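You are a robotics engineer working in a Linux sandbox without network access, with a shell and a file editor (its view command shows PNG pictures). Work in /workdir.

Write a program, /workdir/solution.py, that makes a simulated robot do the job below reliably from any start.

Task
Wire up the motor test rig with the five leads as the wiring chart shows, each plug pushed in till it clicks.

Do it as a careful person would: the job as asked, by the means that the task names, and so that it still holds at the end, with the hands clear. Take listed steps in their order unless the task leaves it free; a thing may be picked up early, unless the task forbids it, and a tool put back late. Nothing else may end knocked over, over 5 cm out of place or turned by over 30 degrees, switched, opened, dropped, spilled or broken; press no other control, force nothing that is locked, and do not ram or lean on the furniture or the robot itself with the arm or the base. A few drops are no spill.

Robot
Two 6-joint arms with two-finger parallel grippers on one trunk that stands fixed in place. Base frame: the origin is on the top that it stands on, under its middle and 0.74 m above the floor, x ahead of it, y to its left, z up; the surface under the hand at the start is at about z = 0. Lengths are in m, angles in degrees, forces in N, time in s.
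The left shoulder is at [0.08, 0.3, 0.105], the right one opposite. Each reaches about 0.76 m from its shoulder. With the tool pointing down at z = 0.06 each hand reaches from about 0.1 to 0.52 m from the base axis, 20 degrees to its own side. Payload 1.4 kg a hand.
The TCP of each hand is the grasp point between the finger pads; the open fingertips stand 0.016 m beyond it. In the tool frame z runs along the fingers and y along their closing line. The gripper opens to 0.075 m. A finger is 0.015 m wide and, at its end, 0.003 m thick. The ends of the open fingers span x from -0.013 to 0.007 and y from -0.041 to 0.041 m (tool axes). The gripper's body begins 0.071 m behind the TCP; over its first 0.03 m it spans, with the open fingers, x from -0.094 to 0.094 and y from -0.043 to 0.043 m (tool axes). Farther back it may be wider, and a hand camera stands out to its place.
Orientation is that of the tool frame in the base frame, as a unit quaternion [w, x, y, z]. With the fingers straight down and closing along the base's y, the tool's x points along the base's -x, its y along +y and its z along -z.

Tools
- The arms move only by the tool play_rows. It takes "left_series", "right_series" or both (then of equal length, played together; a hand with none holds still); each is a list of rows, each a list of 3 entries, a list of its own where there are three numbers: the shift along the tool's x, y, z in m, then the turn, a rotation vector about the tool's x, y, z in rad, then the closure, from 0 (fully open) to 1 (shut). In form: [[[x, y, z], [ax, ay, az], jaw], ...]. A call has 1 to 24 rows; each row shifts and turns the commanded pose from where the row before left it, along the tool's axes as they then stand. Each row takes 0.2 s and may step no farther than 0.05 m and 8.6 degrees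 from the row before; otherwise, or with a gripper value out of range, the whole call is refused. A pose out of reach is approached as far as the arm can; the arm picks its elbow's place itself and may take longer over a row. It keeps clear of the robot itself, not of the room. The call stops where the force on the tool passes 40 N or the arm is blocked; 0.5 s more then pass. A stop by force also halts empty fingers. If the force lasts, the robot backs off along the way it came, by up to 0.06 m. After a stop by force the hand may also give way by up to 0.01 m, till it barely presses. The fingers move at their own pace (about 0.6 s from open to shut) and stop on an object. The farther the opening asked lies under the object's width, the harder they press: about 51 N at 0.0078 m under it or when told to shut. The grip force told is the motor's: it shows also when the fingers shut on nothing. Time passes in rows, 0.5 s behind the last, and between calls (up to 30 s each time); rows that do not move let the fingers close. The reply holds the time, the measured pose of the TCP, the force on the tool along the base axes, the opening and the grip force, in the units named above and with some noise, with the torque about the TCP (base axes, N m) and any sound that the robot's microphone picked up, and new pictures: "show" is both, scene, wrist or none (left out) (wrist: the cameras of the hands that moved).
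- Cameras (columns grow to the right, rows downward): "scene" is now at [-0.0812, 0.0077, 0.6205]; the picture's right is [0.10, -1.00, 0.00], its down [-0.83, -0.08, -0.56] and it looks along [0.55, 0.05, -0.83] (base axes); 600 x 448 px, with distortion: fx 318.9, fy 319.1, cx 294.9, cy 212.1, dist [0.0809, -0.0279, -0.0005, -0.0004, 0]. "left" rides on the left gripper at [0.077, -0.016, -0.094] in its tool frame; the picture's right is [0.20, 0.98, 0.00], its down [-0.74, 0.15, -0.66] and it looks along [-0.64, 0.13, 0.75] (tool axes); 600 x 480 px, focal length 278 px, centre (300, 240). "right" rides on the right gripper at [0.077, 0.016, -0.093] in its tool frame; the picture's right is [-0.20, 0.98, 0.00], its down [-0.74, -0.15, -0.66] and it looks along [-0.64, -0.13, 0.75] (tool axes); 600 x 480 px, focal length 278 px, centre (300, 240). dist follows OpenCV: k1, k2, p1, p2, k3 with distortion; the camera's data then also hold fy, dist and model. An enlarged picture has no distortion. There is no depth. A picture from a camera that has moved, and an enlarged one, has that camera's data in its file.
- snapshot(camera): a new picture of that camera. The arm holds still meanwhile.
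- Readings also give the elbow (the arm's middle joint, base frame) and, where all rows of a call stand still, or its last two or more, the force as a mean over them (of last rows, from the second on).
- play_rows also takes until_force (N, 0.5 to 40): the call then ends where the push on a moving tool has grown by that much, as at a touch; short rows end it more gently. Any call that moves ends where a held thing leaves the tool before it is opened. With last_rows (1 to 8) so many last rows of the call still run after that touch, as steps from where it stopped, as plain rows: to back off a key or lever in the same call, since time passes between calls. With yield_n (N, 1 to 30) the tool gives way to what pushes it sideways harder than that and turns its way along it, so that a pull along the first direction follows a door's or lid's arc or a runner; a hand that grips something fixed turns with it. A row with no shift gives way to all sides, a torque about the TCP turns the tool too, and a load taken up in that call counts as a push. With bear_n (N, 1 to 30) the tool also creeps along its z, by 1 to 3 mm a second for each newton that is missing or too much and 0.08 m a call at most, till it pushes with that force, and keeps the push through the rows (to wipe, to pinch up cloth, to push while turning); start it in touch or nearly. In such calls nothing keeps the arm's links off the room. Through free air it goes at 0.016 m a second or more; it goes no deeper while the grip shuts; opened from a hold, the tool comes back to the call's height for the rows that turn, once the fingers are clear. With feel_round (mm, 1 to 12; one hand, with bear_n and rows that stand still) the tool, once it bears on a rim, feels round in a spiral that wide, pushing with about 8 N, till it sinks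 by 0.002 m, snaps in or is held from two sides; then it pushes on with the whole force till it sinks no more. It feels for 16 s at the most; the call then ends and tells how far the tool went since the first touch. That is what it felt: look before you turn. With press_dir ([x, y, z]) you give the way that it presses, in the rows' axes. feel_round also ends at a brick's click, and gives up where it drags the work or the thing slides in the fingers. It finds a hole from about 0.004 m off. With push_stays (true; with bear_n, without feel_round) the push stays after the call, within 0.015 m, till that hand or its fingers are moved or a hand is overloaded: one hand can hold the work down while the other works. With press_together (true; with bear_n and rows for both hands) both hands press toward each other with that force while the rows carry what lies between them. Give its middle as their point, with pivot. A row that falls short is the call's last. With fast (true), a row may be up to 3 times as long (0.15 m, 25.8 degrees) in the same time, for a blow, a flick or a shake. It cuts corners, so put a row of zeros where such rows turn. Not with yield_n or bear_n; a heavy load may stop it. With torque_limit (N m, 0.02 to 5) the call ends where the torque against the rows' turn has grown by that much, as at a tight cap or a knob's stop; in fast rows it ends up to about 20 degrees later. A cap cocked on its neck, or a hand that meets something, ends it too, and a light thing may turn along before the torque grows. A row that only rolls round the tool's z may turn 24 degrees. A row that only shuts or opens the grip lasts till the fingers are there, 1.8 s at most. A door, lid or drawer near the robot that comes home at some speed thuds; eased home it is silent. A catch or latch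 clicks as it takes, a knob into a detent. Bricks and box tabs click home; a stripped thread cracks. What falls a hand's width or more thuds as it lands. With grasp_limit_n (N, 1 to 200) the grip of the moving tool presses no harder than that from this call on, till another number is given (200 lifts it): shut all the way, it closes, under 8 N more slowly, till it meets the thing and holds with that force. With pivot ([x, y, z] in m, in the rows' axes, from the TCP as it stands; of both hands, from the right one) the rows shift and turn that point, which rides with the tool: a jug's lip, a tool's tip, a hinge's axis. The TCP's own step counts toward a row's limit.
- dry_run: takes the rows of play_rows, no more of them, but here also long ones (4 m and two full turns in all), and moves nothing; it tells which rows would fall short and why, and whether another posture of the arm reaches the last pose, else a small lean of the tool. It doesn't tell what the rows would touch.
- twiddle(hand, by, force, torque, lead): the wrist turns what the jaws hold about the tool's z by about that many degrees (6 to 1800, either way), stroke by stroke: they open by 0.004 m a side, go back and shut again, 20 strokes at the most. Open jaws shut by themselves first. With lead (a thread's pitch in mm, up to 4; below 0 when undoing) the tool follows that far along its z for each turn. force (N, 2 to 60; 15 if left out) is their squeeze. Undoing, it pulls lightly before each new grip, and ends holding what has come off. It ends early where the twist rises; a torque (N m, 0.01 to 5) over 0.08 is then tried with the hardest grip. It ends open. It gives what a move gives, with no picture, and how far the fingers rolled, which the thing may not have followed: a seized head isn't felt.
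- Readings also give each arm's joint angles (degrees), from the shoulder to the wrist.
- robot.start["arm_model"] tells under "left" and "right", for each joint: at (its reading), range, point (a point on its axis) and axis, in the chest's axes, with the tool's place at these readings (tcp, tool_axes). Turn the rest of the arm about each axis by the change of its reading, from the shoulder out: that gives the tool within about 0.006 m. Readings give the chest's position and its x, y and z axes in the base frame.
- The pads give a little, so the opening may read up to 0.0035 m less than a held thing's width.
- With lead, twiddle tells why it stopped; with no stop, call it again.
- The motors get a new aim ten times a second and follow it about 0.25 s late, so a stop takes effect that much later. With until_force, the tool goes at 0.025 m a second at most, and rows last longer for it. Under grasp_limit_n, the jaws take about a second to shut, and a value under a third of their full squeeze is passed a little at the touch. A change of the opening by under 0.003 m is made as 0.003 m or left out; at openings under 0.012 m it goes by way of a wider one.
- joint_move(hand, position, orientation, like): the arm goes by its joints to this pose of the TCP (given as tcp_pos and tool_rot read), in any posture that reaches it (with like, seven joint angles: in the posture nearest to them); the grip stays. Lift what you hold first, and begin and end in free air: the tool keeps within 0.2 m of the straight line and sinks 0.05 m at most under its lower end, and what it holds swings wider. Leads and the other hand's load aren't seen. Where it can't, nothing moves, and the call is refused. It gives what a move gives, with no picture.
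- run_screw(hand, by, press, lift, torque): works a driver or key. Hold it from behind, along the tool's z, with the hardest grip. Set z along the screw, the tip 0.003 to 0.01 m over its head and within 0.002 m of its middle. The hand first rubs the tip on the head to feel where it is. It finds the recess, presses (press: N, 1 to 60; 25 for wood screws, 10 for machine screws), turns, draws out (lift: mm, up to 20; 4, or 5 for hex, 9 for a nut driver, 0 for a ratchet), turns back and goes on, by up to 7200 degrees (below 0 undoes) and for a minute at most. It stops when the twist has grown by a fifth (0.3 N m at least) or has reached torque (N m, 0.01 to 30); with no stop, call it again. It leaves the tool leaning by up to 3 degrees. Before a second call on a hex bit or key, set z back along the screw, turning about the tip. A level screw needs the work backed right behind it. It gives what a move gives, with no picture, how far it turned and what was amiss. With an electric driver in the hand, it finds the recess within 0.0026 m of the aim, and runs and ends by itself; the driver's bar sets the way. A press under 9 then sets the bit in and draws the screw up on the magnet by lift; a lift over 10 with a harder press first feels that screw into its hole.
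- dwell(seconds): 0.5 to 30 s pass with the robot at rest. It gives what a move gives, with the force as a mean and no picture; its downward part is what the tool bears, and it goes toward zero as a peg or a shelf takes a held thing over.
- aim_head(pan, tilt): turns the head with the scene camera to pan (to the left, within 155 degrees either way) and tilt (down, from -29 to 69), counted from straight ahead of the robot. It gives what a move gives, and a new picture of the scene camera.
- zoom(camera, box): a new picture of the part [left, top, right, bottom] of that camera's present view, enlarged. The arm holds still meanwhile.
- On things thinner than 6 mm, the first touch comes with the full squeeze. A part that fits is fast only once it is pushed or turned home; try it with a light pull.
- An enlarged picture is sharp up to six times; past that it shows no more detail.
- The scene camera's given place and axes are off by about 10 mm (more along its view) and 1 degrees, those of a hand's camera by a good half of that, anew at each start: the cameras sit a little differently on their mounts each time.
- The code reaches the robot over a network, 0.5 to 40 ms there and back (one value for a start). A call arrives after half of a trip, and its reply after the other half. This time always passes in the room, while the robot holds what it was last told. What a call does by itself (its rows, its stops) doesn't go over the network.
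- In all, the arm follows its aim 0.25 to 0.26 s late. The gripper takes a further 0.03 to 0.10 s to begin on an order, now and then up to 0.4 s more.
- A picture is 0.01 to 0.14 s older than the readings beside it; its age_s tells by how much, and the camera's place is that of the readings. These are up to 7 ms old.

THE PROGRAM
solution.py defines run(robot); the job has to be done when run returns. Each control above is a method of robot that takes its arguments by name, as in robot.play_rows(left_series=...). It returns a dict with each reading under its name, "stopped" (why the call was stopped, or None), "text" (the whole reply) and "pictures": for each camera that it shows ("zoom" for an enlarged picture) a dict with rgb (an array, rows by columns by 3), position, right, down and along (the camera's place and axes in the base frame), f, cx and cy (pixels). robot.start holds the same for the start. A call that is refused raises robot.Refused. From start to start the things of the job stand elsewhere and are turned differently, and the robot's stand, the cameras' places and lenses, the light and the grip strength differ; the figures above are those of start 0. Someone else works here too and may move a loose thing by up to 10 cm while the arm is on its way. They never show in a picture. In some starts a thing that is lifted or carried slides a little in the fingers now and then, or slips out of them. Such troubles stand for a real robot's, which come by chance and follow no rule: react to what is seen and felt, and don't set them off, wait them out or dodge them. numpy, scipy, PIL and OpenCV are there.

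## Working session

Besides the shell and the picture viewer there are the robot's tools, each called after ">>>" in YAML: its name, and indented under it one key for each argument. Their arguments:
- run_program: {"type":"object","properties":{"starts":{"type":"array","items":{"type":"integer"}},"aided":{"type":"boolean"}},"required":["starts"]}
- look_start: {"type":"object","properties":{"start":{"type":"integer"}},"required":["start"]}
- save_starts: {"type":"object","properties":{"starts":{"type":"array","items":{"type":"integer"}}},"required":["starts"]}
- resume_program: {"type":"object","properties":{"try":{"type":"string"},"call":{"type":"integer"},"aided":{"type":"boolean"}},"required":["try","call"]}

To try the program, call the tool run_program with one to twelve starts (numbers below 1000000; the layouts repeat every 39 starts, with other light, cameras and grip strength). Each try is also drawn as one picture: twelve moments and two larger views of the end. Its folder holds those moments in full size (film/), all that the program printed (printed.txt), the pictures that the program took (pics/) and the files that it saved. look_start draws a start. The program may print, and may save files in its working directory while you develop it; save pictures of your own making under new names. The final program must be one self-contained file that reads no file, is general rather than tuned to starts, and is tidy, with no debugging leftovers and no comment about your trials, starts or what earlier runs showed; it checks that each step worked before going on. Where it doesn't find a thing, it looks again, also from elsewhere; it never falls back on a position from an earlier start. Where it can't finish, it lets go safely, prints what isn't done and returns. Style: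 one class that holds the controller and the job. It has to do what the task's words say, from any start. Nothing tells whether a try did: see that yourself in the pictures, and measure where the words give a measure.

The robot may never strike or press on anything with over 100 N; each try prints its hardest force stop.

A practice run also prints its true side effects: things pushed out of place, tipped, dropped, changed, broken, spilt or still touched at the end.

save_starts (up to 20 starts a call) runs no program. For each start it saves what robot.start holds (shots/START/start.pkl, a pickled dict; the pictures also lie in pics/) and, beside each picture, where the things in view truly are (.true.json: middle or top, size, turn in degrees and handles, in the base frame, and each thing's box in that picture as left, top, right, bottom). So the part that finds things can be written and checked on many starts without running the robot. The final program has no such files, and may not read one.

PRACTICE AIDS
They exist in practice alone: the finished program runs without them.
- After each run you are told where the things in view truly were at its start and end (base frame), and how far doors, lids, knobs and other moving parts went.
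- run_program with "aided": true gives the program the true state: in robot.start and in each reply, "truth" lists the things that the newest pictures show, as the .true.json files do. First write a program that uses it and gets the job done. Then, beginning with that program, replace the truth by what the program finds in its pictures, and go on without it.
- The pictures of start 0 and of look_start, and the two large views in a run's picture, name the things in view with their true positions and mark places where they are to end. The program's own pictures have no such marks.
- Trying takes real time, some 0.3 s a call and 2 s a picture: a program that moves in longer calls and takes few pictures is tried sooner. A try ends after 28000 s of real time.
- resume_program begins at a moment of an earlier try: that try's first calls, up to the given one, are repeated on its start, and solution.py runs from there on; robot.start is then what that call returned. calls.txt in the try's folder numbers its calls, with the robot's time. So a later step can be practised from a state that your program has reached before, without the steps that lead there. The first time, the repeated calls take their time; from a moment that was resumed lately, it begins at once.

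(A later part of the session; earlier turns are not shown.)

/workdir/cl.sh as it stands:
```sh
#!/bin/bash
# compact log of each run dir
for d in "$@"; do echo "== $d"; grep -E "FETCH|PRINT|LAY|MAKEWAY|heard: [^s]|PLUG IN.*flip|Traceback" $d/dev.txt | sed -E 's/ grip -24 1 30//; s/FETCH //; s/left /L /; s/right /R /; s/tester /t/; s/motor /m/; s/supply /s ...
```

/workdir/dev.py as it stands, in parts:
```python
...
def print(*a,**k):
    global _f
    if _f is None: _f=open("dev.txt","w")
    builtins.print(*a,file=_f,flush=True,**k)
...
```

View /workdir/m.png

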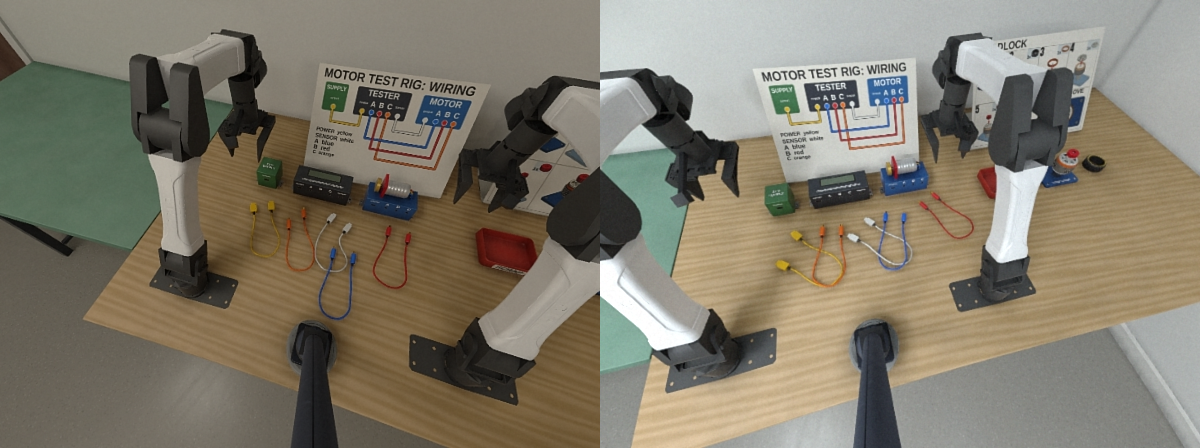

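>>> run_program:
  starts: [117,118,119,120,121,122,123,124,125,127,128,129]
  aided: true

```text
start 117: the program ran to its end; ended at 491 s after 485 calls; force stops 0; side effects: none; picture: runs/058_start117/film.png
truly, at the start (base frame, m): yellow lead middle [0.213, 0.294, 0.003]; yellow plug middle [0.311, 0.276, 0.006], turned -115.0 degrees; yellow plug middle [0.288, 0.229, 0.006], turned -115.0 degrees; orange lead middle [0.239, 0.114, 0.003]; orange plug middle [0.341, 0.141, 0.006], turned -83.0 degrees; orange plug middle [0.328, 0.093, 0.006], turned -87.0 degrees; white lead middle [0.252, 0.032, 0.003]; white plug middle [0.35, 0.04, 0.005], turned -101.0 degrees; white plug middle [0.344, -0.008, 0.005], turned -98.0 degrees; blue lead middle [0.233, -0.132, 0.003]; blue plug middle [0.314, -0.073, 0.006], turned -68.0 degrees; blue plug middle [0.333, -0.121, 0.006], turned -68.0 degrees; red lead middle [0.248, -0.228, 0.003]; red plug middle [0.339, -0.187, 0.006], turned -80.0 degrees; red plug middle [0.347, -0.238, 0.006], turned -80.0 degrees; scrap tray middle [0.357, -0.42, 0.015], turned -90.0 degrees
truly, at the end (base frame, m): yellow lead middle [0.29, 0.184, 0.018]; yellow plug middle [0.384, 0.235, 0.036], turned -90.0 degrees; yellow plug middle [0.384, 0.132, 0.036], turned -90.0 degrees; orange lead middle [0.312, -0.063, 0.031]; orange plug middle [0.384, -0.172, 0.036], turned -90.0 degrees; orange plug middle [0.384, 0.043, 0.036], turned -90.0 degrees; white lead middle [0.29, -0.037, 0.017]; white plug middle [0.384, 0.01, 0.036], turned -90.0 degrees; white plug middle [0.384, -0.082, 0.036], turned -90.0 degrees; blue lead middle [0.303, -0.009, 0.024]; blue plug middle [0.384, 0.099, 0.036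], turned -90.0 degrees; blue plug middle [0.384, -0.116, 0.036], turned -91.0 degrees; red lead middle [0.314, -0.039, 0.036]; red plug middle [0.384, -0.144, 0.036], turned -90.0 degrees; red plug middle [0.384, 0.071, 0.036], turned -89.0 degrees; wheel nut middle [0.347, -0.6, 0.094], turned -90.0 degrees
seated 10 calls 485 setbacks 0

start 118: the program ran to its end; ended at 416 s after 400 calls; force stops 0; side effects: none; picture: runs/058_start118/film.png
truly, at the start (base frame, m): yellow lead middle [0.225, 0.19, 0.003]; yellow plug middle [0.319, 0.222, 0.006], turned -87.0 degrees; yellow plug middle [0.322, 0.17, 0.006], turned -87.0 degrees; orange lead middle [0.211, 0.052, 0.003]; orange plug middle [0.297, 0.102, 0.006], turned -75.0 degrees; orange plug middle [0.311, 0.052, 0.006], turned -75.0 degrees; white lead middle [0.257, -0.088, 0.003]; white plug middle [0.345, -0.042, 0.005], turned -78.0 degrees; white plug middle [0.357, -0.092, 0.005], turned -78.0 degrees; blue lead middle [0.228, -0.12, 0.004]; blue plug middle [0.324, -0.136, 0.006], turned -111.0 degrees; blue plug middle [0.309, -0.18, 0.006], turned -112.0 degrees; red lead middle [0.307, -0.349, 0.003]; red plug middle [0.382, -0.283, 0.006], turned -64.0 degrees; red plug middle [0.405, -0.33, 0.006], turned -64.0 degrees; scrap tray middle [0.357, -0.47, 0.015], turned -90.0 degrees
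truly, at the end (base frame, m): yellow lead middle [0.29, 0.133, 0.018]; yellow plug middle [0.384, 0.185, 0.036], turned -90.0 degrees; yellow plug middle [0.384, 0.082, 0.036], turned -90.0 degrees; orange lead middle [0.315, -0.114, 0.03]; orange plug middle [0.383, -0.222, 0.035], turned -90.0 degrees; orange plug middle [0.384, -0.007, 0.036], turned -89.0 degrees; white lead middle [0.29, -0.086, 0.016]; white plug middle [0.384, -0.04, 0.036], turned -90.0 degrees; white plug middle [0.384, -0.132, 0.036], turned -90.0 degrees; blue lead middle [0.303, -0.059, 0.023]; blue plug middle [0.384, 0.049, 0.036], turned -90.0 degrees; blue plug middle [0.383, -0.166, 0.036], turned -92.0 degrees; red lead middle [0.309, -0.089, 0.033]; red plug middle [0.384, -0.194, 0.036], turned -91.0 degrees; red plug middle [0.384, 0.021, 0.036], turned -89.0 degrees; wheel nut middle [0.347, -0.65, 0.094], turned -90.0 degrees
seated 10 calls 400 setbacks 0

start 119: the program ran to its end; ended at 555 s after 518 calls; force stops 0; side effects: none; picture: runs/058_start119/film.png
truly, at the start (base frame, m): yellow lead middle [0.209, 0.3, 0.003]; yellow plug middle [0.306, 0.277, 0.006], turned -118.0 degrees; yellow plug middle [0.282, 0.231, 0.006], turned -118.0 degrees; orange lead middle [0.252, 0.192, 0.003]; orange plug middle [0.348, 0.167, 0.006], turned -119.0 degrees; orange plug middle [0.322, 0.122, 0.006], turned -119.0 degrees; white lead middle [0.193, 0.05, 0.003]; white plug middle [0.293, 0.055, 0.005], turned -102.0 degrees; white plug middle [0.282, 0.005, 0.005], turned -102.0 degrees; blue lead middle [0.254, -0.034, 0.003]; blue plug middle [0.353, -0.056, 0.006], turned -119.0 degrees; blue plug middle [0.328, -0.101, 0.006],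 turned -119.0 degrees; red lead middle [0.386, -0.227, 0.003]; red plug middle [0.49, -0.241, 0.006], turned -123.0 degrees; red plug middle [0.461, -0.284, 0.006], turned -123.0 degrees; scrap tray middle [0.357, -0.42, 0.015], turned -90.0 degrees
truly, at the end (base frame, m): yellow lead middle [0.29, 0.184, 0.018]; yellow plug middle [0.384, 0.235, 0.036], turned -90.0 degrees; yellow plug middle [0.384, 0.132, 0.036], turned -90.0 degrees; orange lead middle [0.312, -0.064, 0.028]; orange plug middle [0.384, -0.172, 0.036], turned -91.0 degrees; orange plug middle [0.384, 0.043, 0.036], turned -90.0 degrees; white lead middle [0.29, -0.037, 0.018]; white plug middle [0.384, 0.01, 0.036], turned -90.0 degrees; white plug middle [0.384, -0.082, 0.036], turned -90.0 degrees; blue lead middle [0.305, -0.009, 0.018]; blue plug middle [0.384, 0.099, 0.036], turned -90.0 degrees; blue plug middle [0.384, -0.116, 0.036], turned -90.0 degrees; red lead middle [0.331, -0.036, 0.036]; red plug middle [0.384, 0.071, 0.036], turned -90.0 degrees; red plug middle [0.384, -0.144, 0.036], turned -91.0 degrees; wheel nut middle [0.347, -0.6, 0.094], turned -90.0 degrees
seated 10 calls 518 setbacks 1

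start 120: the program ran to its end; ended at 426 s after 416 calls; force stops 0; side effects: none; picture: runs/058_start120/film.png
truly, at the start (base frame, m): yellow lead middle [0.227, 0.17, 0.003]; yellow plug middle [0.326, 0.187, 0.006], turned -95.0 degrees; yellow plug middle [0.321, 0.135, 0.006], turned -95.0 degrees; orange lead middle [0.23, 0.07, 0.003]; orange plug middle [0.326, 0.045, 0.006], turned -120.0 degrees; orange plug middle [0.301, 0.0, 0.006], turned -120.0 degrees; white lead middle [0.239, -0.086, 0.003]; white plug middle [0.331, -0.048, 0.005], turned -83.0 degrees; white plug middle [0.338, -0.099, 0.005], turned -83.0 degrees; blue lead middle [0.175, -0.186, 0.003]; blue plug middle [0.275, -0.182, 0.006], turned -103.0 degrees; blue plug middle [0.264, -0.232, 0.006], turned -103.0 degrees; red lead middle [0.271, -0.387, 0.003]; red plug middle [0.354, -0.332, 0.006], turned -72.0 degrees; red plug middle [0.37, -0.382, 0.006], turned -72.0 degrees; scrap tray middle [0.357, -0.52, 0.015], turned -90.0 degrees
truly, at the end (base frame, m): yellow lead middle [0.29, 0.083, 0.019]; yellow plug middle [0.384, 0.135, 0.036], turned -90.0 degrees; yellow plug middle [0.384, 0.032, 0.036], turned -90.0 degrees; orange lead middle [0.323, -0.165, 0.031]; orange plug middle [0.383, -0.271, 0.036], turned -93.0 degrees; orange plug middle [0.384, -0.057, 0.036], turned -89.0 degrees; white lead middle [0.29, -0.135, 0.017]; white plug middle [0.384, -0.09, 0.036], turned -90.0 degrees; white plug middle [0.384, -0.182, 0.036], turned -90.0 degrees; blue lead middle [0.304, -0.11, 0.02]; blue plug middle [0.384, -0.001, 0.036], turned -89.0 degrees; blue plug middle [0.384, -0.216, 0.036], turned -91.0 degrees; red lead middle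 [0.309, -0.138, 0.033]; red plug middle [0.384, -0.244, 0.036], turned -90.0 degrees; red plug middle [0.384, -0.029, 0.036], turned -89.0 degrees; scrap tray middle [0.357, -0.52, 0.015], turned -90.0 degrees
seated 10 calls 416 setbacks 1

start 121: the program ran to its end; ended at 492 s after 469 calls; force stops 0; side effects: none; picture: runs/058_start121/film.png
truly, at the start (base frame, m): yellow lead middle [0.207, 0.261, 0.003]; yellow plug middle [0.285, 0.323, 0.006], turned -67.0 degrees; yellow plug middle [0.306, 0.275, 0.006], turned -67.0 degrees; orange lead middle [0.229, 0.156, 0.003]; orange plug middle [0.328, 0.164, 0.006], turned -100.0 degrees; orange plug middle [0.319, 0.113, 0.006], turned -100.0 degrees; white lead middle [0.261, 0.009, 0.004]; white plug middle [0.336, 0.066, 0.005], turned -72.0 degrees; white plug middle [0.367, 0.016, 0.005], turned -77.0 degrees; blue lead middle [0.266, -0.024, 0.004]; blue plug middle [0.369, -0.055, 0.006], turned -115.0 degrees; blue plug middle [0.331, -0.084, 0.006], turned -113.0 degrees; red lead middle [0.207, -0.157, 0.003]; red plug middle [0.307, -0.158, 0.006], turned -106.0 degrees; red plug middle [0.293, -0.208, 0.006], turned -106.0 degrees; scrap tray middle [0.357, -0.37, 0.015], turned -90.0 degrees
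truly, at the end (base frame, m): yellow lead middle [0.29, 0.234, 0.018]; yellow plug middle [0.384, 0.285, 0.036], turned -90.0 degrees; yellow plug middle [0.384, 0.182, 0.036], turned -90.0 degrees; orange lead middle [0.314, -0.013, 0.029]; orange plug middle [0.384, -0.122, 0.036], turned -91.0 degrees; orange plug middle [0.384, 0.093, 0.036], turned -89.0 degrees; white lead middle [0.29, 0.018, 0.018]; white plug middle [0.384, 0.06, 0.036], turned -90.0 degrees; white plug middle [0.384, -0.032, 0.036], turned -90.0 degrees; blue lead middle [0.303, 0.041, 0.021]; blue plug middle [0.384, 0.149, 0.036], turned -89.0 degrees; blue plug middle [0.384, -0.066, 0.036], turned -91.0 degrees; red lead middle [0.309, 0.01, 0.035]; red plug middle [0.384, -0.094, 0.036], turned -90.0 degrees; red plug middle [0.384, 0.121, 0.036], turned -89.0 degrees; wheel nut middle [0.347, -0.55, 0.094], turned -90.0 degrees
seated 10 calls 469 setbacks 1

start 122: the program ran to its end; ended at 558 s after 548 calls; force stops 0; side effects: none; picture: runs/058_start122/film.png
truly, at the start (base frame, m): yellow lead middle [0.196, 0.198, 0.003]; yellow plug middle [0.265, 0.27, 0.006], turned -59.0 degrees; yellow plug middle [0.292, 0.226, 0.006], turned -59.0 degrees; orange lead middle [0.162, 0.103, 0.003]; orange plug middle [0.251, 0.146, 0.006], turned -79.0 degrees; orange plug middle [0.261, 0.095, 0.006], turned -79.0 degrees; white lead middle [0.17, 0.01, 0.003]; white plug middle [0.269, 0.023, 0.005], turned -98.0 degrees; white plug middle [0.262, -0.028, 0.005], turned -98.0 degrees; blue lead middle [0.146, -0.143, 0.004]; blue plug middle [0.243, -0.098, 0.006], turned -74.0 degrees; blue plug middle [0.241, -0.156, 0.006], turned -83.0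 degrees; red lead middle [0.191, -0.198, 0.003]; red plug middle [0.29, -0.196, 0.006], turned -104.0 degrees; red plug middle [0.277, -0.247, 0.006], turned -104.0 degrees; scrap tray middle [0.307, -0.42, 0.015], turned -90.0 degrees
truly, at the end (base frame, m): yellow lead middle [0.24, 0.184, 0.018]; yellow plug middle [0.334, 0.235, 0.036], turned -90.0 degrees; yellow plug middle [0.334, 0.132, 0.035], turned -91.0 degrees; orange lead middle [0.26, -0.061, 0.035]; orange plug middle [0.334, -0.172, 0.036], turned -90.0 degrees; orange plug middle [0.334, 0.043, 0.036], turned -90.0 degrees; white lead middle [0.241, -0.025, 0.02]; white plug middle [0.334, 0.01, 0.036], turned -90.0 degrees; white plug middle [0.334, -0.082, 0.036], turned -90.0 degrees; blue lead middle [0.265, -0.01, 0.024]; blue plug middle [0.334, -0.116, 0.036], turned -91.0 degrees; blue plug middle [0.334, 0.099, 0.036], turned -89.0 degrees; red lead middle [0.263, -0.039, 0.032]; red plug middle [0.334, -0.144, 0.036], turned -90.0 degrees; red plug middle [0.334, 0.071, 0.036], turned -89.0 degrees; wheel nut middle [0.297, -0.6, 0.094], turned -90.0 degrees
seated 10 calls 548 setbacks 0

start 123: the program ran to its end; ended at 514 s after 504 calls; force stops 0; side effects: none; picture: runs/058_start123/film.png
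truly, at the start (base frame, m): yellow lead middle [0.255, 0.225, 0.003]; yellow plug middle [0.348, 0.188, 0.006], turned -126.0 degrees; yellow plug middle [0.317, 0.146, 0.006], turned -126.0 degrees; orange lead middle [0.251, 0.081, 0.003]; orange plug middle [0.35, 0.094, 0.006], turned -98.0 degrees; orange plug middle [0.343, 0.043, 0.006], turned -98.0 degrees; white lead middle [0.246, -0.036, 0.003]; white plug middle [0.344, -0.015, 0.005], turned -93.0 degrees; white plug middle [0.341, -0.067, 0.005], turned -93.0 degrees; blue lead middle [0.218, -0.153, 0.003]; blue plug middle [0.318, -0.138, 0.006], turned -97.0 degrees; blue plug middle [0.311, -0.19, 0.006], turned -97.0 degrees; red lead middle [0.284, -0.277, 0.003]; red plug middle [0.382, -0.296, 0.006], turned -116.0 degrees; red plug middle [0.36, -0.342, 0.006], turned -116.0 degrees; scrap tray middle [0.357, -0.47, 0.015], turned -90.0 degrees
truly, at the end (base frame, m): yellow lead middle [0.29, 0.134, 0.018]; yellow plug middle [0.384, 0.185, 0.036], turned -90.0 degrees; yellow plug middle [0.384, 0.082, 0.036], turned -90.0 degrees; orange lead middle [0.316, -0.114, 0.031]; orange plug middle [0.383, -0.222, 0.036], turned -90.0 degrees; orange plug middle [0.384, -0.007, 0.036], turned -90.0 degrees; white lead middle [0.29, -0.083, 0.017]; white plug middle [0.384, -0.04, 0.036], turned -90.0 degrees; white plug middle [0.384, -0.132, 0.036], turned -90.0 degrees; blue lead middle [0.303, -0.059, 0.024]; blue plug middle [0.384, 0.049, 0.036], turned -90.0 degrees; blue plug middle [0.384, -0.166, 0.036], turned -91.0 degrees; red lead middle [0.309, -0.09, 0.033]; red plug middle [0.383, -0.194, 0.036], turned -90.0 degrees; red plug middle [0.384, 0.021, 0.036], turned -90.0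 degrees; wheel nut middle [0.347, -0.65, 0.094], turned -90.0 degrees
seated 10 calls 504 setbacks 1

start 124: the program ran to its end; ended at 505 s after 486 calls; force stops 0; side effects: none; picture: runs/058_start124/film.png
truly, at the start (base frame, m): yellow lead middle [0.243, 0.266, 0.003]; yellow plug middle [0.343, 0.271, 0.006], turned -102.0 degrees; yellow plug middle [0.332, 0.22, 0.006], turned -102.0 degrees; orange lead middle [0.256, 0.134, 0.003]; orange plug middle [0.349, 0.169, 0.006], turned -84.0 degrees; orange plug middle [0.354, 0.117, 0.006], turned -84.0 degrees; white lead middle [0.229, 0.01, 0.003]; white plug middle [0.329, 0.019, 0.005], turned -100.0 degrees; white plug middle [0.32, -0.033, 0.005], turned -100.0 degrees; blue lead middle [0.205, -0.09, 0.003]; blue plug middle [0.304, -0.076, 0.006], turned -97.0 degrees; blue plug middle [0.298, -0.128, 0.006], turned -97.0 degrees; red lead middle [0.195, -0.235, 0.003]; red plug middle [0.294, -0.219, 0.006], turned -96.0 degrees; red plug middle [0.289, -0.27, 0.006], turned -96.0 degrees; scrap tray middle [0.357, -0.42, 0.015], turned -90.0 degrees
truly, at the end (base frame, m): yellow lead middle [0.29, 0.183, 0.018]; yellow plug middle [0.384, 0.235, 0.036], turned -90.0 degrees; yellow plug middle [0.384, 0.132, 0.036], turned -90.0 degrees; orange lead middle [0.315, -0.063, 0.031]; orange plug middle [0.384, -0.172, 0.036], turned -91.0 degrees; orange plug middle [0.384, 0.043, 0.036], turned -90.0 degrees; white lead middle [0.29, -0.033, 0.017]; white plug middle [0.384, 0.01, 0.036], turned -90.0 degrees; white plug middle [0.384, -0.082, 0.036], turned -90.0 degrees; blue lead middle [0.303, -0.01, 0.024]; blue plug middle [0.384, 0.099, 0.036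], turned -89.0 degrees; blue plug middle [0.384, -0.116, 0.036], turned -90.0 degrees; red lead middle [0.31, -0.04, 0.034]; red plug middle [0.384, -0.144, 0.036], turned -89.0 degrees; red plug middle [0.384, 0.071, 0.036], turned -90.0 degrees; wheel nut middle [0.347, -0.6, 0.094], turned -90.0 degrees
seated 10 calls 486 setbacks 0

start 125: the program ran to its end; ended at 514 s after 472 calls; force stops 0; side effects: none; picture: runs/058_start125/film.png
truly, at the start (base frame, m): yellow lead middle [0.225, 0.226, 0.003]; yellow plug middle [0.325, 0.232, 0.006], turned -102.0 degrees; yellow plug middle [0.314, 0.181, 0.006], turned -102.0 degrees; orange lead middle [0.231, 0.109, 0.004]; orange plug middle [0.333, 0.133, 0.006], turned -89.0 degrees; orange plug middle [0.321, 0.08, 0.006], turned -90.0 degrees; white lead middle [0.201, 0.04, 0.004]; white plug middle [0.29, 0.015, 0.005], turned -124.0 degrees; white plug middle [0.28, -0.03, 0.005], turned -119.0 degrees; blue lead middle [0.203, -0.082, 0.003]; blue plug middle [0.301, -0.102, 0.006], turned -117.0 degrees; blue plug middle [0.278, -0.148, 0.006], turned -117.0 degrees; red lead middle [0.206, -0.287, 0.003]; red plug middle [0.28, -0.22, 0.006], turned -63.0 degrees; red plug middle [0.304, -0.266, 0.006], turned -63.0 degrees; scrap tray middle [0.357, -0.42, 0.015], turned -90.0 degrees
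truly, at the end (base frame, m): yellow lead middle [0.29, 0.184, 0.018]; yellow plug middle [0.384, 0.235, 0.036], turned -90.0 degrees; yellow plug middle [0.384, 0.132, 0.036], turned -90.0 degrees; orange lead middle [0.316, -0.063, 0.025]; orange plug middle [0.383, -0.172, 0.036], turned -90.0 degrees; orange plug middle [0.384, 0.043, 0.036], turned -90.0 degrees; white lead middle [0.29, -0.032, 0.019]; white plug middle [0.384, 0.01, 0.036], turned -90.0 degrees; white plug middle [0.384, -0.082, 0.036], turned -90.0 degrees; blue lead middle [0.305, -0.01, 0.017]; blue plug middle [0.383, 0.098, 0.036], turned -88.0 degrees; blue plug middle [0.384, -0.116, 0.036], turned -91.0 degrees; red lead middle [0.309, -0.04, 0.034]; red plug middle [0.384, -0.144, 0.036], turned -90.0 degrees; red plug middle [0.384, 0.071, 0.036], turned -90.0 degrees; wheel nut middle [0.347, -0.6, 0.094], turned -90.0 degrees
seated 10 calls 472 setbacks 0

start 127: the program ran to its end; ended at 427 s after 414 calls; force stops 0; side effects: none; picture: runs/058_start127/film.png
truly, at the start (base frame, m): yellow lead middle [0.2, 0.254, 0.003]; yellow plug middle [0.296, 0.284, 0.006], turned -88.0 degrees; yellow plug middle [0.298, 0.232, 0.006], turned -88.0 degrees; orange lead middle [0.207, 0.168, 0.003]; orange plug middle [0.305, 0.188, 0.006], turned -93.0 degrees; orange plug middle [0.302, 0.136, 0.006], turned -93.0 degrees; white lead middle [0.24, 0.031, 0.003]; white plug middle [0.32, 0.092, 0.005], turned -69.0 degrees; white plug middle [0.339, 0.043, 0.005], turned -68.0 degrees; blue lead middle [0.215, -0.047, 0.004]; blue plug middle [0.308, -0.014, 0.006], turned -84.0 degrees; blue plug middle [0.315, -0.064, 0.006], turned -87.0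 degrees; red lead middle [0.247, -0.178, 0.003]; red plug middle [0.347, -0.183, 0.006], turned -108.0 degrees; red plug middle [0.331, -0.232, 0.006], turned -108.0 degrees; scrap tray middle [0.357, -0.37, 0.015], turned -90.0 degrees
truly, at the end (base frame, m): yellow lead middle [0.29, 0.233, 0.018]; yellow plug middle [0.384, 0.285, 0.035], turned -90.0 degrees; yellow plug middle [0.384, 0.182, 0.036], turned -90.0 degrees; orange lead middle [0.321, -0.014, 0.032]; orange plug middle [0.384, -0.121, 0.036], turned -93.0 degrees; orange plug middle [0.384, 0.093, 0.036], turned -90.0 degrees; white lead middle [0.29, 0.013, 0.017]; white plug middle [0.384, 0.06, 0.036], turned -90.0 degrees; white plug middle [0.384, -0.032, 0.036], turned -90.0 degrees; blue lead middle [0.304, 0.041, 0.021]; blue plug middle [0.384, 0.149, 0.036], turned -89.0 degrees; blue plug middle [0.384, -0.066, 0.036], turned -91.0 degrees; red lead middle [0.309, 0.011, 0.034]; red plug middle [0.384, -0.094, 0.036], turned -90.0 degrees; red plug middle [0.384, 0.121, 0.036], turned -89.0 degrees; wheel nut middle [0.347, -0.55, 0.094], turned -90.0 degrees
seated 10 calls 414 setbacks 1

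start 128: the program ran to its end; ended at 553 s after 660 calls; force stops 0; side effects: none; picture: runs/058_start128/film.png
truly, at the start (base frame, m): yellow lead middle [0.253, 0.214, 0.003]; yellow plug middle [0.335, 0.27, 0.006], turned -71.0 degrees; yellow plug middle [0.352, 0.221, 0.006], turned -71.0 degrees; orange lead middle [0.212, 0.072, 0.004]; orange plug middle [0.311, 0.057, 0.006], turned -114.0 degrees; orange plug middle [0.288, 0.008, 0.006], turned -115.0 degrees; white lead middle [0.246, -0.007, 0.003]; white plug middle [0.343, 0.019, 0.005], turned -91.0 degrees; white plug middle [0.343, -0.033, 0.005], turned -90.0 degrees; blue lead middle [0.19, -0.093, 0.003]; blue plug middle [0.287, -0.066, 0.006], turned -90.0 degrees; blue plug middle [0.287, -0.118, 0.006], turned -90.0 degrees; red lead middle [0.26, -0.231, 0.003]; red plug middle [0.352, -0.193, 0.006], turned -83.0 degrees; red plug middle [0.359, -0.245, 0.006], turned -83.0 degrees; scrap tray middle [0.357, -0.42, 0.015], turned -90.0 degrees
truly, at the end (base frame, m): yellow lead middle [0.29, 0.184, 0.018]; yellow plug middle [0.384, 0.235, 0.036], turned -90.0 degrees; yellow plug middle [0.384, 0.132, 0.036], turned -90.0 degrees; orange lead middle [0.304, -0.062, 0.025]; orange plug middle [0.384, 0.043, 0.036], turned -90.0 degrees; orange plug middle [0.384, -0.172, 0.036], turned -90.0 degrees; white lead middle [0.29, -0.025, 0.018]; white plug middle [0.384, 0.01, 0.036], turned -90.0 degrees; white plug middle [0.384, -0.082, 0.036], turned -90.0 degrees; blue lead middle [0.315, -0.017, 0.026]; blue plug middle [0.383, 0.099, 0.035], turned -90.0 degrees; blue plug middle [0.384, -0.116, 0.036], turned -91.0 degrees; red lead middle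 [0.312, -0.04, 0.03]; red plug middle [0.384, -0.144, 0.036], turned -91.0 degrees; red plug middle [0.384, 0.071, 0.036], turned -90.0 degrees; wheel nut middle [0.347, -0.6, 0.094], turned -90.0 degrees
seated 10 calls 660 setbacks 1

start 129: the program ran to its end; ended at 530 s after 513 calls; force stops 0; side effects: none; picture: runs/058_start129/film.png
truly, at the start (base frame, m): yellow lead middle [0.192, 0.246, 0.003]; yellow plug middle [0.291, 0.241, 0.006], turned -108.0 degrees; yellow plug middle [0.276, 0.191, 0.006], turned -108.0 degrees; orange lead middle [0.223, 0.042, 0.003]; orange plug middle [0.285, 0.12, 0.006], turned -53.0 degrees; orange plug middle [0.316, 0.078, 0.006], turned -53.0 degrees; white lead middle [0.216, -0.046, 0.004]; white plug middle [0.308, 0.005, 0.005], turned -74.0 degrees; white plug middle [0.311, -0.046, 0.005], turned -73.0 degrees; blue lead middle [0.243, -0.107, 0.004]; blue plug middle [0.341, -0.086, 0.006], turned -93.0 degrees; blue plug middle [0.338, -0.139, 0.006], turned -94.0 degrees; red lead middle [0.203, -0.248, 0.003]; red plug middle [0.298, -0.218, 0.006], turned -88.0 degrees; red plug middle [0.3, -0.27, 0.006], turned -88.0 degrees; scrap tray middle [0.357, -0.42, 0.015], turned -90.0 degrees
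truly, at the end (base frame, m): yellow lead middle [0.29, 0.184, 0.018]; yellow plug middle [0.384, 0.235, 0.036], turned -90.0 degrees; yellow plug middle [0.384, 0.132, 0.036], turned -90.0 degrees; orange lead middle [0.315, -0.063, 0.029]; orange plug middle [0.384, -0.172, 0.036], turned -90.0 degrees; orange plug middle [0.384, 0.043, 0.036], turned -90.0 degrees; white lead middle [0.29, -0.04, 0.017]; white plug middle [0.384, 0.01, 0.036], turned -90.0 degrees; white plug middle [0.384, -0.082, 0.036], turned -90.0 degrees; blue lead middle [0.304, -0.009, 0.021]; blue plug middle [0.384, 0.099, 0.036], turned -90.0 degrees; blue plug middle [0.384, -0.116, 0.036], turned -90.0 degrees; red lead middle [0.309, -0.039, 0.034]; red plug middle [0.384, -0.144, 0.036], turned -90.0 degrees; red plug middle [0.384, 0.071, 0.036], turned -90.0 degrees; wheel nut middle [0.347, -0.6, 0.094], turned -90.0 degrees
seated 10 calls 513 setbacks 0
```

```bash
cd /workdir; grep -E "PRINT|heard: [^s]" runs/058_*/dev.txt | cut -c1-170 | head -50
```

```text
runs/058_start119/dev.txt: 377 PRINT the fingers did not close on the orange plug
runs/058_start120/dev.txt:  60 PRINT the blue plug is not seen between the fingers
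runs/058_start121/dev.txt:  60 PRINT the right arm was stopped: stopped in row 8 (right hand): the held thing left the tool; the commanded pose is now the measured one
runs/058_start123/dev.txt: 192 PRINT the white plug does not go into motor SENSOR
runs/058_start127/dev.txt: 324 PRINT the left arm was stopped: stopped in row 5 (left hand): the held thing left the tool; the commanded pose is now the measured one
runs/058_start128/dev.txt: 269 PRINT the hand does not get down to the white plug
runs/058_start129/dev.txt:  98 PRINT HOOK white (-52,-108,13°) namespace(at=array([-0. , -0.2]), normal=array([ 0., -1.])) ['(-120,-200,-26°)', '(-80,-192,-20°)', '(-144,
```

```bash
cd /workdir; ./cl.sh runs/058_start128 runs/058_start123 runs/058_start122 runs/058_start119; python3 - <<'E'
import glob,re,collections
c=collections.Counter(); bad=[]
for d in sorted(glob.glob('runs/05[478]_*')):
    cur=None
    for l in open(d+'/dev.txt'):
        m=re.match(r'\s*(\d+) PLUG IN (\w+) (\w+ \w+)',l)
        if m: cur=[d[5:],m[1],m[2],m[3],0,0]
        if cur and 'TOUCH' in l: cur[4]+=1
        if cur and ' PUSH ' in l:
            cur[5]+=1
            if 'True' in l:
                c[cur[5]]+=1
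                if cur[5]>2 or cur[4]>4: bad.append(cur)
                cur=None
        if cur and 'PRINT' in l:
            if cur[5]: bad.append(cur+['FAIL'])
            cur=None
print(c)
for b in bad: print(b)
E
```

```text
== runs/058_start128
WAY| 30 L o(-73,-18,-24) tC|>(-104,-8,-9)| 48 R b(-96,-189,1) mA| 80 L b(-75,-110,29) grip -50 1 30 tA|>(-64,-144,16)| 102 R b(-62,-127,27) tA|WAY| 133 L o(-95,-62,-20) grip -50 1 30 mC|>(-136,-48,-28)| 224 R w(-78,-94,-12) mS| 263 L w(-79,-18,10) tS| 269 !hand does not get down the white plug| 281 R w(-76,-14,27) tS|WAY| 331 R o(-105,-89,-29) grip -68 1 30 tC|>(-152,-64,-30)| 353 R r(-31,-263,8) mB| 385 R r(-27,-317,-19) tB|flip| 440 L o(-94,5,-18) tC| 472 R o(-122,-105,-53) grip -13 -1 0 mC|>(-88,-232,-58)| 556 R o(-95,-229,-66) mC| 587 L y(-32,153,18) tP| 618 L y(-50,203,40) sO|
== runs/058_start123
WAY| 30 L o(-40,20,-7) tC|>(-72,24,-24)| 50 R b(-72,-212,-7) mA| 90 R b(-34,-141,3) tA| 121 R w(-42,-88,-3) mS| 192 !white plug does not go into mS|>(-64,-80,-16)| 206 R w(-42,-39,-10) tS| 265 R w(-24,-99,6) mS| 296 L o(-70,21,-25) tC| 329 R o(-38,76,23) mC|flip| 370 R r(-2,-320,-26) mB| 402 R r(-29,-365,-34) tB|flip| 433 L y(-37,163,-36) sO| 464 L y(-66,121,-11) tP|
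== runs/058_start122
WAY| 30 R w(-71,-100,-7) mS|>(-64,-96,-19)|WAY| 51 L o(-72,25,11) tC|>(-104,24,-3)| 69 R b(-90,-167,17) mA| 101 R b(-65,-255,-19) tA|flip| 182 L w(-64,-49,-8) grip -68 1 30 tS|>(-96,-16,17)| 207 R w(-100,-6,29) tS| 238 R w(-38,-102,-6) mS| 285 R r(-42,-272,-16) mB| 317 R r(-54,-323,-31) tB|flip| 350 L o(-101,22,-0) tC| 382 L o(-80,83,41) mC|flip| 465 L y(-43,159,30) tP| 498 L y(-70,205,47) sO|
== runs/058_start119
WAY| 30 L w(-90,-17,-12) tS|>(-120,-16,3)|WAY| 48 R w(-101,-68,-12) mS|>(-120,-40,-10)| 68 R b(-57,-176,-29) mA| 100 L b(-45,-110,18) tA| 133 R w(-123,-36,-6) mS| 165 R w(-113,1,62) tS| 222 R r(76,-358,-33) grip -24 1 15 mB|>(-32,-360,-74)| 243 R r(-40,-357,-72) mB|flip| 275 R r(-39,-289,-76) grip -24 1 15 tB|>(-56,-256,-15)| 297 L r(-36,-275,-60) tB|flip| 328 L o(-62,47,-30) tC| 368 R o(-36,96,30) mC| 377 !fingers did not close on the orange plug| 387 R o(-37,98,32) mC|flip| 421 L y(-102,157,-27) grip -24 1 15 tP|>(-80,152,-39)| 447 L y(-84,150,-26) tP| 478 L y(-73,207,48) sO|
Counter({1: 339, 2: 17, 3: 3, 4: 1})
['054_start102', '88', 'right', 'tester A', 5, 1]
['054_start102', '151', 'right', 'motor SENSOR', 5, 1]
['054_start106', '640', 'left', 'supply OUTPUT', 5, 1]
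['054_start126', '481', 'left', 'supply OUTPUT', 11, 3, 'FAIL']
['054_start130', '456', 'left', 'supply OUTPUT', 4, 3]
['054_start99', '162', 'left', 'tester SENSOR', 5, 1]
['054_start99', '370', 'left', 'tester POWER', 8, 4, 'FAIL']
['057_start104', '78', 'right', 'motor A', 5, 1]
['057_start113', '208', 'right', 'motor C', 5, 1]
['058_start117', '295', 'left', 'tester C', 4, 4]
['058_start118', '70', 'right', 'tester A', 5, 2]
['058_start122', '111', 'right', 'tester A', 7, 1]
['058_start122', '392', 'left', 'motor C', 7, 2]
['058_start123', '129', 'right', 'motor SENSOR', 5, 4, 'FAIL']
['058_start124', '415', 'left', 'supply OUTPUT', 5, 3]
['058_start129', '407', 'left', 'supply OUTPUT', 8, 3]
```

```bash
cd /workdir; awk '$1>=129 && $1<=192' runs/058_start123/dev.txt | grep -E "tip|TOUCH|PUSH|plug " | cut -c1-130 | head -60; echo;  awk '$1>=370 && $1<=453' runs/054_start99/dev.txt | grep -E "tip|TOUCH|PUSH" | cut -c1-130 | head -70
```

```text
 130     plug white 0.66 [333.6 -87.4  51.5][ -1.4   1.  -10.8] in grip [ 5.7 -1.6  0.7][ 0.  -1.2 -3.8]
 132    tip motor SENSOR [-41.24, -0.36, 18.12] [-0.2 -0.7  0.1] F [0.  1.  0.9]
 134    tip motor SENSOR [-17.56, -3.93, -0.94] [ 0.2 -0.4  0.6] F [-1.4 -0.7 -1.2]
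 135     plug white 0.72 [ 366.2 -146.8   26.9][-2.8  0.7 -2.2] in grip [ 2.2 -0.8  1.8][-0.8 -0.9 -2.6]
 137    tip motor SENSOR [-7.72, -2.57, -0.49] [-0.2 -0.1  0.4] F [-2.2 -0.6 -1.1]
 139    tip motor SENSOR [-4.57, -0.02, -3.02] [-0.   1.5  0.4] F [-4.6  0.1  0.1]
 139   TOUCH [0.0, 0.0, 0.5] [-0.8, -0.16, -4.34] deeper 4.0
 142    tip motor SENSOR [-16.28, 1.52, 2.43] [-0.4 -0.5 -0.6] F [-1.9 -1.4  0.2]
 143     plug white 0.70 [ 365.8 -140.5   31.4][-1.7  1.2 -1.2] in grip [1.7 0.7 2. ][ 0.  -0.8  0.3]
 145    tip motor SENSOR [-8.88, 0.7, 1.48] [0.7 0.5 0.5] F [-2.3 -1.8  0.3]
 147    tip motor SENSOR [-0.55, 1.58, 0.86] [0.2 0.3 0.4] F [-4.5 -0.8 -1. ]
 147   TOUCH [0.0, 0.1, 1.7] [-0.03, 1.54, 0.69] deeper 4.5
 149    tip motor SENSOR [-0.58, 2.03, 0.65] [0.2 0.4 0.6] F [-11.1   0.1   0.4]
 149 PUSH motor SENSOR False F [-11.1   0.1   0.4]
 152    tip motor SENSOR [-16.86, 2.89, 0.95] [0.1 0.2 0. ] F [-1.6 -0.6 -1. ]
 153     plug white 0.72 [ 367.5 -141.1   30.2][-2.8  0.9 -5.1] in grip [2.  0.1 1.9][-0.2 -0.9 -0.8]
 155    tip motor SENSOR [-6.23, -0.36, 2.68] [ 0.1 -0.3  0. ] F [-1.7  0.  -0.1]
 157    tip motor SENSOR [-0.18, 0.25, 1.35] [ 0.1 -0.  -0. ] F [-4.5  0.4 -0.6]
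 157   TOUCH [0.0, 0.0, 1.5] [-0.01, 0.24, 1.29] deeper 4.7
 159    tip motor SENSOR [-0.02, 0.31, 1.06] [0.1 0.3 0.1] F [-11.1  -0.2  -0.4]
 161    tip motor SENSOR [0.09, 0.18, 1.17] [0.3 0.8 0. ] F [-16.1   0.6   1. ]
 161 PUSH motor SENSOR False F [-16.1   0.6   1. ]
 164    tip motor SENSOR [-15.04, 2.17, 0.21] [ 0.5  0.2 -0.6] F [-2.6 -0.8 -1.4]
 165     plug white 0.74 [ 366.9 -141.4   29.8][-2.2  0.6 -5.8] in grip [ 1.  -0.3  2.4][-0.2 -1.3 -2. ]
 167    tip motor SENSOR [-6.76, -0.19, -0.31] [ 0.  -0.6 -0.1] F [-0.9 -1.3  0.3]
 169    tip motor SENSOR [-1.75, 0.4, -0.26] [0.2 0.4 0.5] F [-4.7  0.   0.5]
 169   TOUCH [0.0, 0.0, -0.7] [-0.09, 0.32, -0.82] deeper 6.5
 171    tip motor SENSOR [1.06, -0.02, -0.17] [0.  0.3 0.2] F [-9.9  1.3 -0.4]
 173    tip motor SENSOR [0.95, 0.19, 0.02] [0.2 0.9 0.3] F [-14.8  -0.7  -1.3]
 175    tip motor SENSOR [0.84, 0.13, 0.01] [0.3 1.3 0.2] F [-15.4   1.5  -1.3]
 177    tip motor SENSOR [0.6, -0.08, 0.34] [0.6 1.4 0.3] F [-13.7   0.1  -2.1]
 179    tip motor SENSOR [0.95, -0.26, 0.32] [0.6 1.5 0.1] F [-13.7   0.3  -2. ]
 179 PUSH motor SENSOR False F [-13.7   0.3  -2. ]
 182    tip motor SENSOR [-15.7, 0.19, -0.31] [-0.2 -0.  -0.6] F [-1.8 -1.  -0.2]
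 183     plug white 0.73 [ 365.6 -141.    28.7][-2.4  1.9 -3.6] in grip [ 1.9 -0.1  1.8][-0.1 -0.7 -1.4]
 185    tip motor SENSOR [-5.15, 1.51, 2.7] [ 0.3 -0.2  0.1] F [-1.6 -1.7  0. ]
 187    tip motor SENSOR [1.82, 0.2, 1.6] [-0.1 -0.4  0.2] F [-3.6 -1.1  0. ]
 187   TOUCH [0.0, 0.0, 0.5] [0.09, 0.31, 2.14] deeper 4.7
 189    tip motor SENSOR [0.08, -0.15, 2.02] [0.3 0.1 0.2] F [-10.6  -0.3  -1.8]
 191    tip motor SENSOR [0.03, -0.22, 2.34] [0.4 0.5 0.2] F [-14.7   0.8  -1.2]
 191 PUSH motor SENSOR False F [-14.7   0.8  -1.2]
 192 PRINT the white plug does not go into motor SENSOR

 373    tip tester POWER [-38.0, 0.67, 18.08] [ 0.5 -0.3 -0. ] F [-0.7 -0.3  0.1]
 375    tip tester POWER [-18.12, 1.9, -1.49] [0.8 0.  0. ] F [-1.   0.3 -1. ]
 378    tip tester POWER [-7.63, 0.31, 0.11] [ 0.1 -0.1  0.2] F [-1.2  0.  -0.5]
 380    tip tester POWER [-3.86, -0.05, -2.32] [ 0.2  0.9 -0.3] F [-3.7  0.4 -1.8]
 380   TOUCH [0.0, 0.0, 0.5] [-0.21, 0.18, -3.57] deeper 3.9
 383    tip tester POWER [-15.4, 0.18, 3.78] [-0.3  0.1  0.3] F [-1.1  0.7  0.4]
 386    tip tester POWER [-7.54, 1.76, 0.84] [0.1 0.  0.1] F [-2.2  0.3 -0.4]
 388    tip tester POWER [1.09, 1.12, 1.8] [0.3 0.  0. ] F [-2.8  0.8 -0.3]
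 388   TOUCH [0.0, -0.1, 1.7] [0.06, 1.04, 2.14] deeper 2.8
 391    tip tester POWER [-17.62, -0.54, 3.29] [-0.1 -0.2  0.2] F [-1.7  0.8  0.1]
 394    tip tester POWER [-7.68, 0.46, -0.1] [-0.   0.   0.5] F [-1.4  1.2  0.2]
 396    tip tester POWER [-1.46, 0.4, -1.37] [ 0.1  0.6 -0. ] F [-4.6  0.6 -0.9]
 396   TOUCH [0.0, -0.5, 1.0] [-0.08, 0.48, -1.83] deeper 4.2
 399    tip tester POWER [-17.12, -0.91, 2.07] [-0.1  0.3  0.1] F [-0.8  0.7  0.7]
 402    tip tester POWER [-6.39, -0.05, 1.57] [-0.  -0.1  0. ] F [-1.8  0.5 -0.6]
 404    tip tester POWER [1.5, -0.45, 2.29] [0.1 0.  0.1] F [-3.2  0.4 -0.6]
 404   TOUCH [0.0, -0.7, 2.0] [0.08, -0.56, 2.75] deeper 2.7
 407    tip tester POWER [-18.31, -1.11, 2.3] [-0.3 -0.1 -0. ] F [-2.4  0.2 -0.7]
 410    tip tester POWER [-5.9, -0.18, 0.43] [ 0.2 -0.   0.3] F [-2.3  0.  -0.7]
 412    tip tester POWER [-1.18, 0.91, -0.38] [ 0.4  0.5 -0.1] F [-4.9  0.2  0. ]
 412   TOUCH [0.0, -0.5, 1.1] [-0.06, 0.98, -0.75] deeper 3.9
 414    tip tester POWER [-0.17, 0.79, -0.84] [ 0.1  0.6 -0.2] F [-9.5  1.  -1. ]
 416    tip tester POWER [-0.18, 0.93, -0.95] [ 0.3  0.7 -0.4] F [-14.9   0.3  -1.2]
 416 PUSH tester POWER False F [-14.9   0.3  -1.2]
 419    tip tester POWER [-13.64, -1.61, 5.27] [-0.5 -0.1  0.6] F [-2.7 -0.2 -1.4]
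 422    tip tester POWER [-9.15, 1.13, -0.46] [ 0.1  0.5 -0. ] F [-1.7  0.6  0.4]
 424    tip tester POWER [0.81, -0.87, 1.8] [ 0.1  0.1 -0.1] F [-2.8  0.6 -1.1]
 424   TOUCH [0.0, 0.0, 1.5] [0.04, -0.92, 2.04] deeper 3.1
 426    tip tester POWER [0.38, -0.7, 1.73] [ 0.   0.1 -0. ] F [-11.1  -0.3   0.7]
 428    tip tester POWER [0.32, -0.8, 2.04] [-0.5  0.4 -0.1] F [-14.2  -1.    1.4]
 428 PUSH tester POWER False F [-14.2  -1.    1.4]
 431    tip tester POWER [-16.9, 1.27, 0.69] [-0.4  0.1  0.4] F [-1.8  0.3  0.3]
 434    tip tester POWER [-9.47, 1.32, -2.38] [0.1 0.2 0.2] F [-1.8  0.5  0.1]
 436    tip tester POWER [-0.91, 0.63, -1.87] [0.4 0.3 0.1] F [-3.7  0.  -0.6]
 436   TOUCH [0.0, 0.0, -0.7] [-0.05, 0.67, -2.15] deeper 4.0
 438    tip tester POWER [-0.35, 0.87, -1.99] [0.4 0.2 0. ] F [-9.3 -0.1 -2.1]
 440    tip tester POWER [-0.07, 1.2, -1.91] [ 0.2  0.5 -0.5] F [-12.2  -0.1  -3.7]
 440 PUSH tester POWER False F [-12.2  -0.1  -3.7]
 443    tip tester POWER [-16.64, -1.4, 1.81] [-0.5 -0.   0.2] F [-1.6  0.3 -0.1]
 446    tip tester POWER [-8.83, 2.24, -1.26] [0.1 0.1 0.4] F [-2.   1.4 -0.6]
 448    tip tester POWER [1.12, -1.05, 1.15] [ 0.2 -0.4 -0. ] F [-3.5  0.8 -0.6]
 448   TOUCH [0.0, 0.0, 0.5] [0.05, -1.14, 1.48] deeper 2.9
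 450    tip tester POWER [0.21, -0.57, 1.44] [-0.4  0.1 -0.2] F [-11.7   0.    0. ]
 452    tip tester POWER [0.16, -0.92, 1.41] [-0.5  0.3 -0.2] F [-14.5  -1.1  -0.7]
 452 PUSH tester POWER False F [-14.5  -1.1  -0.7]
```

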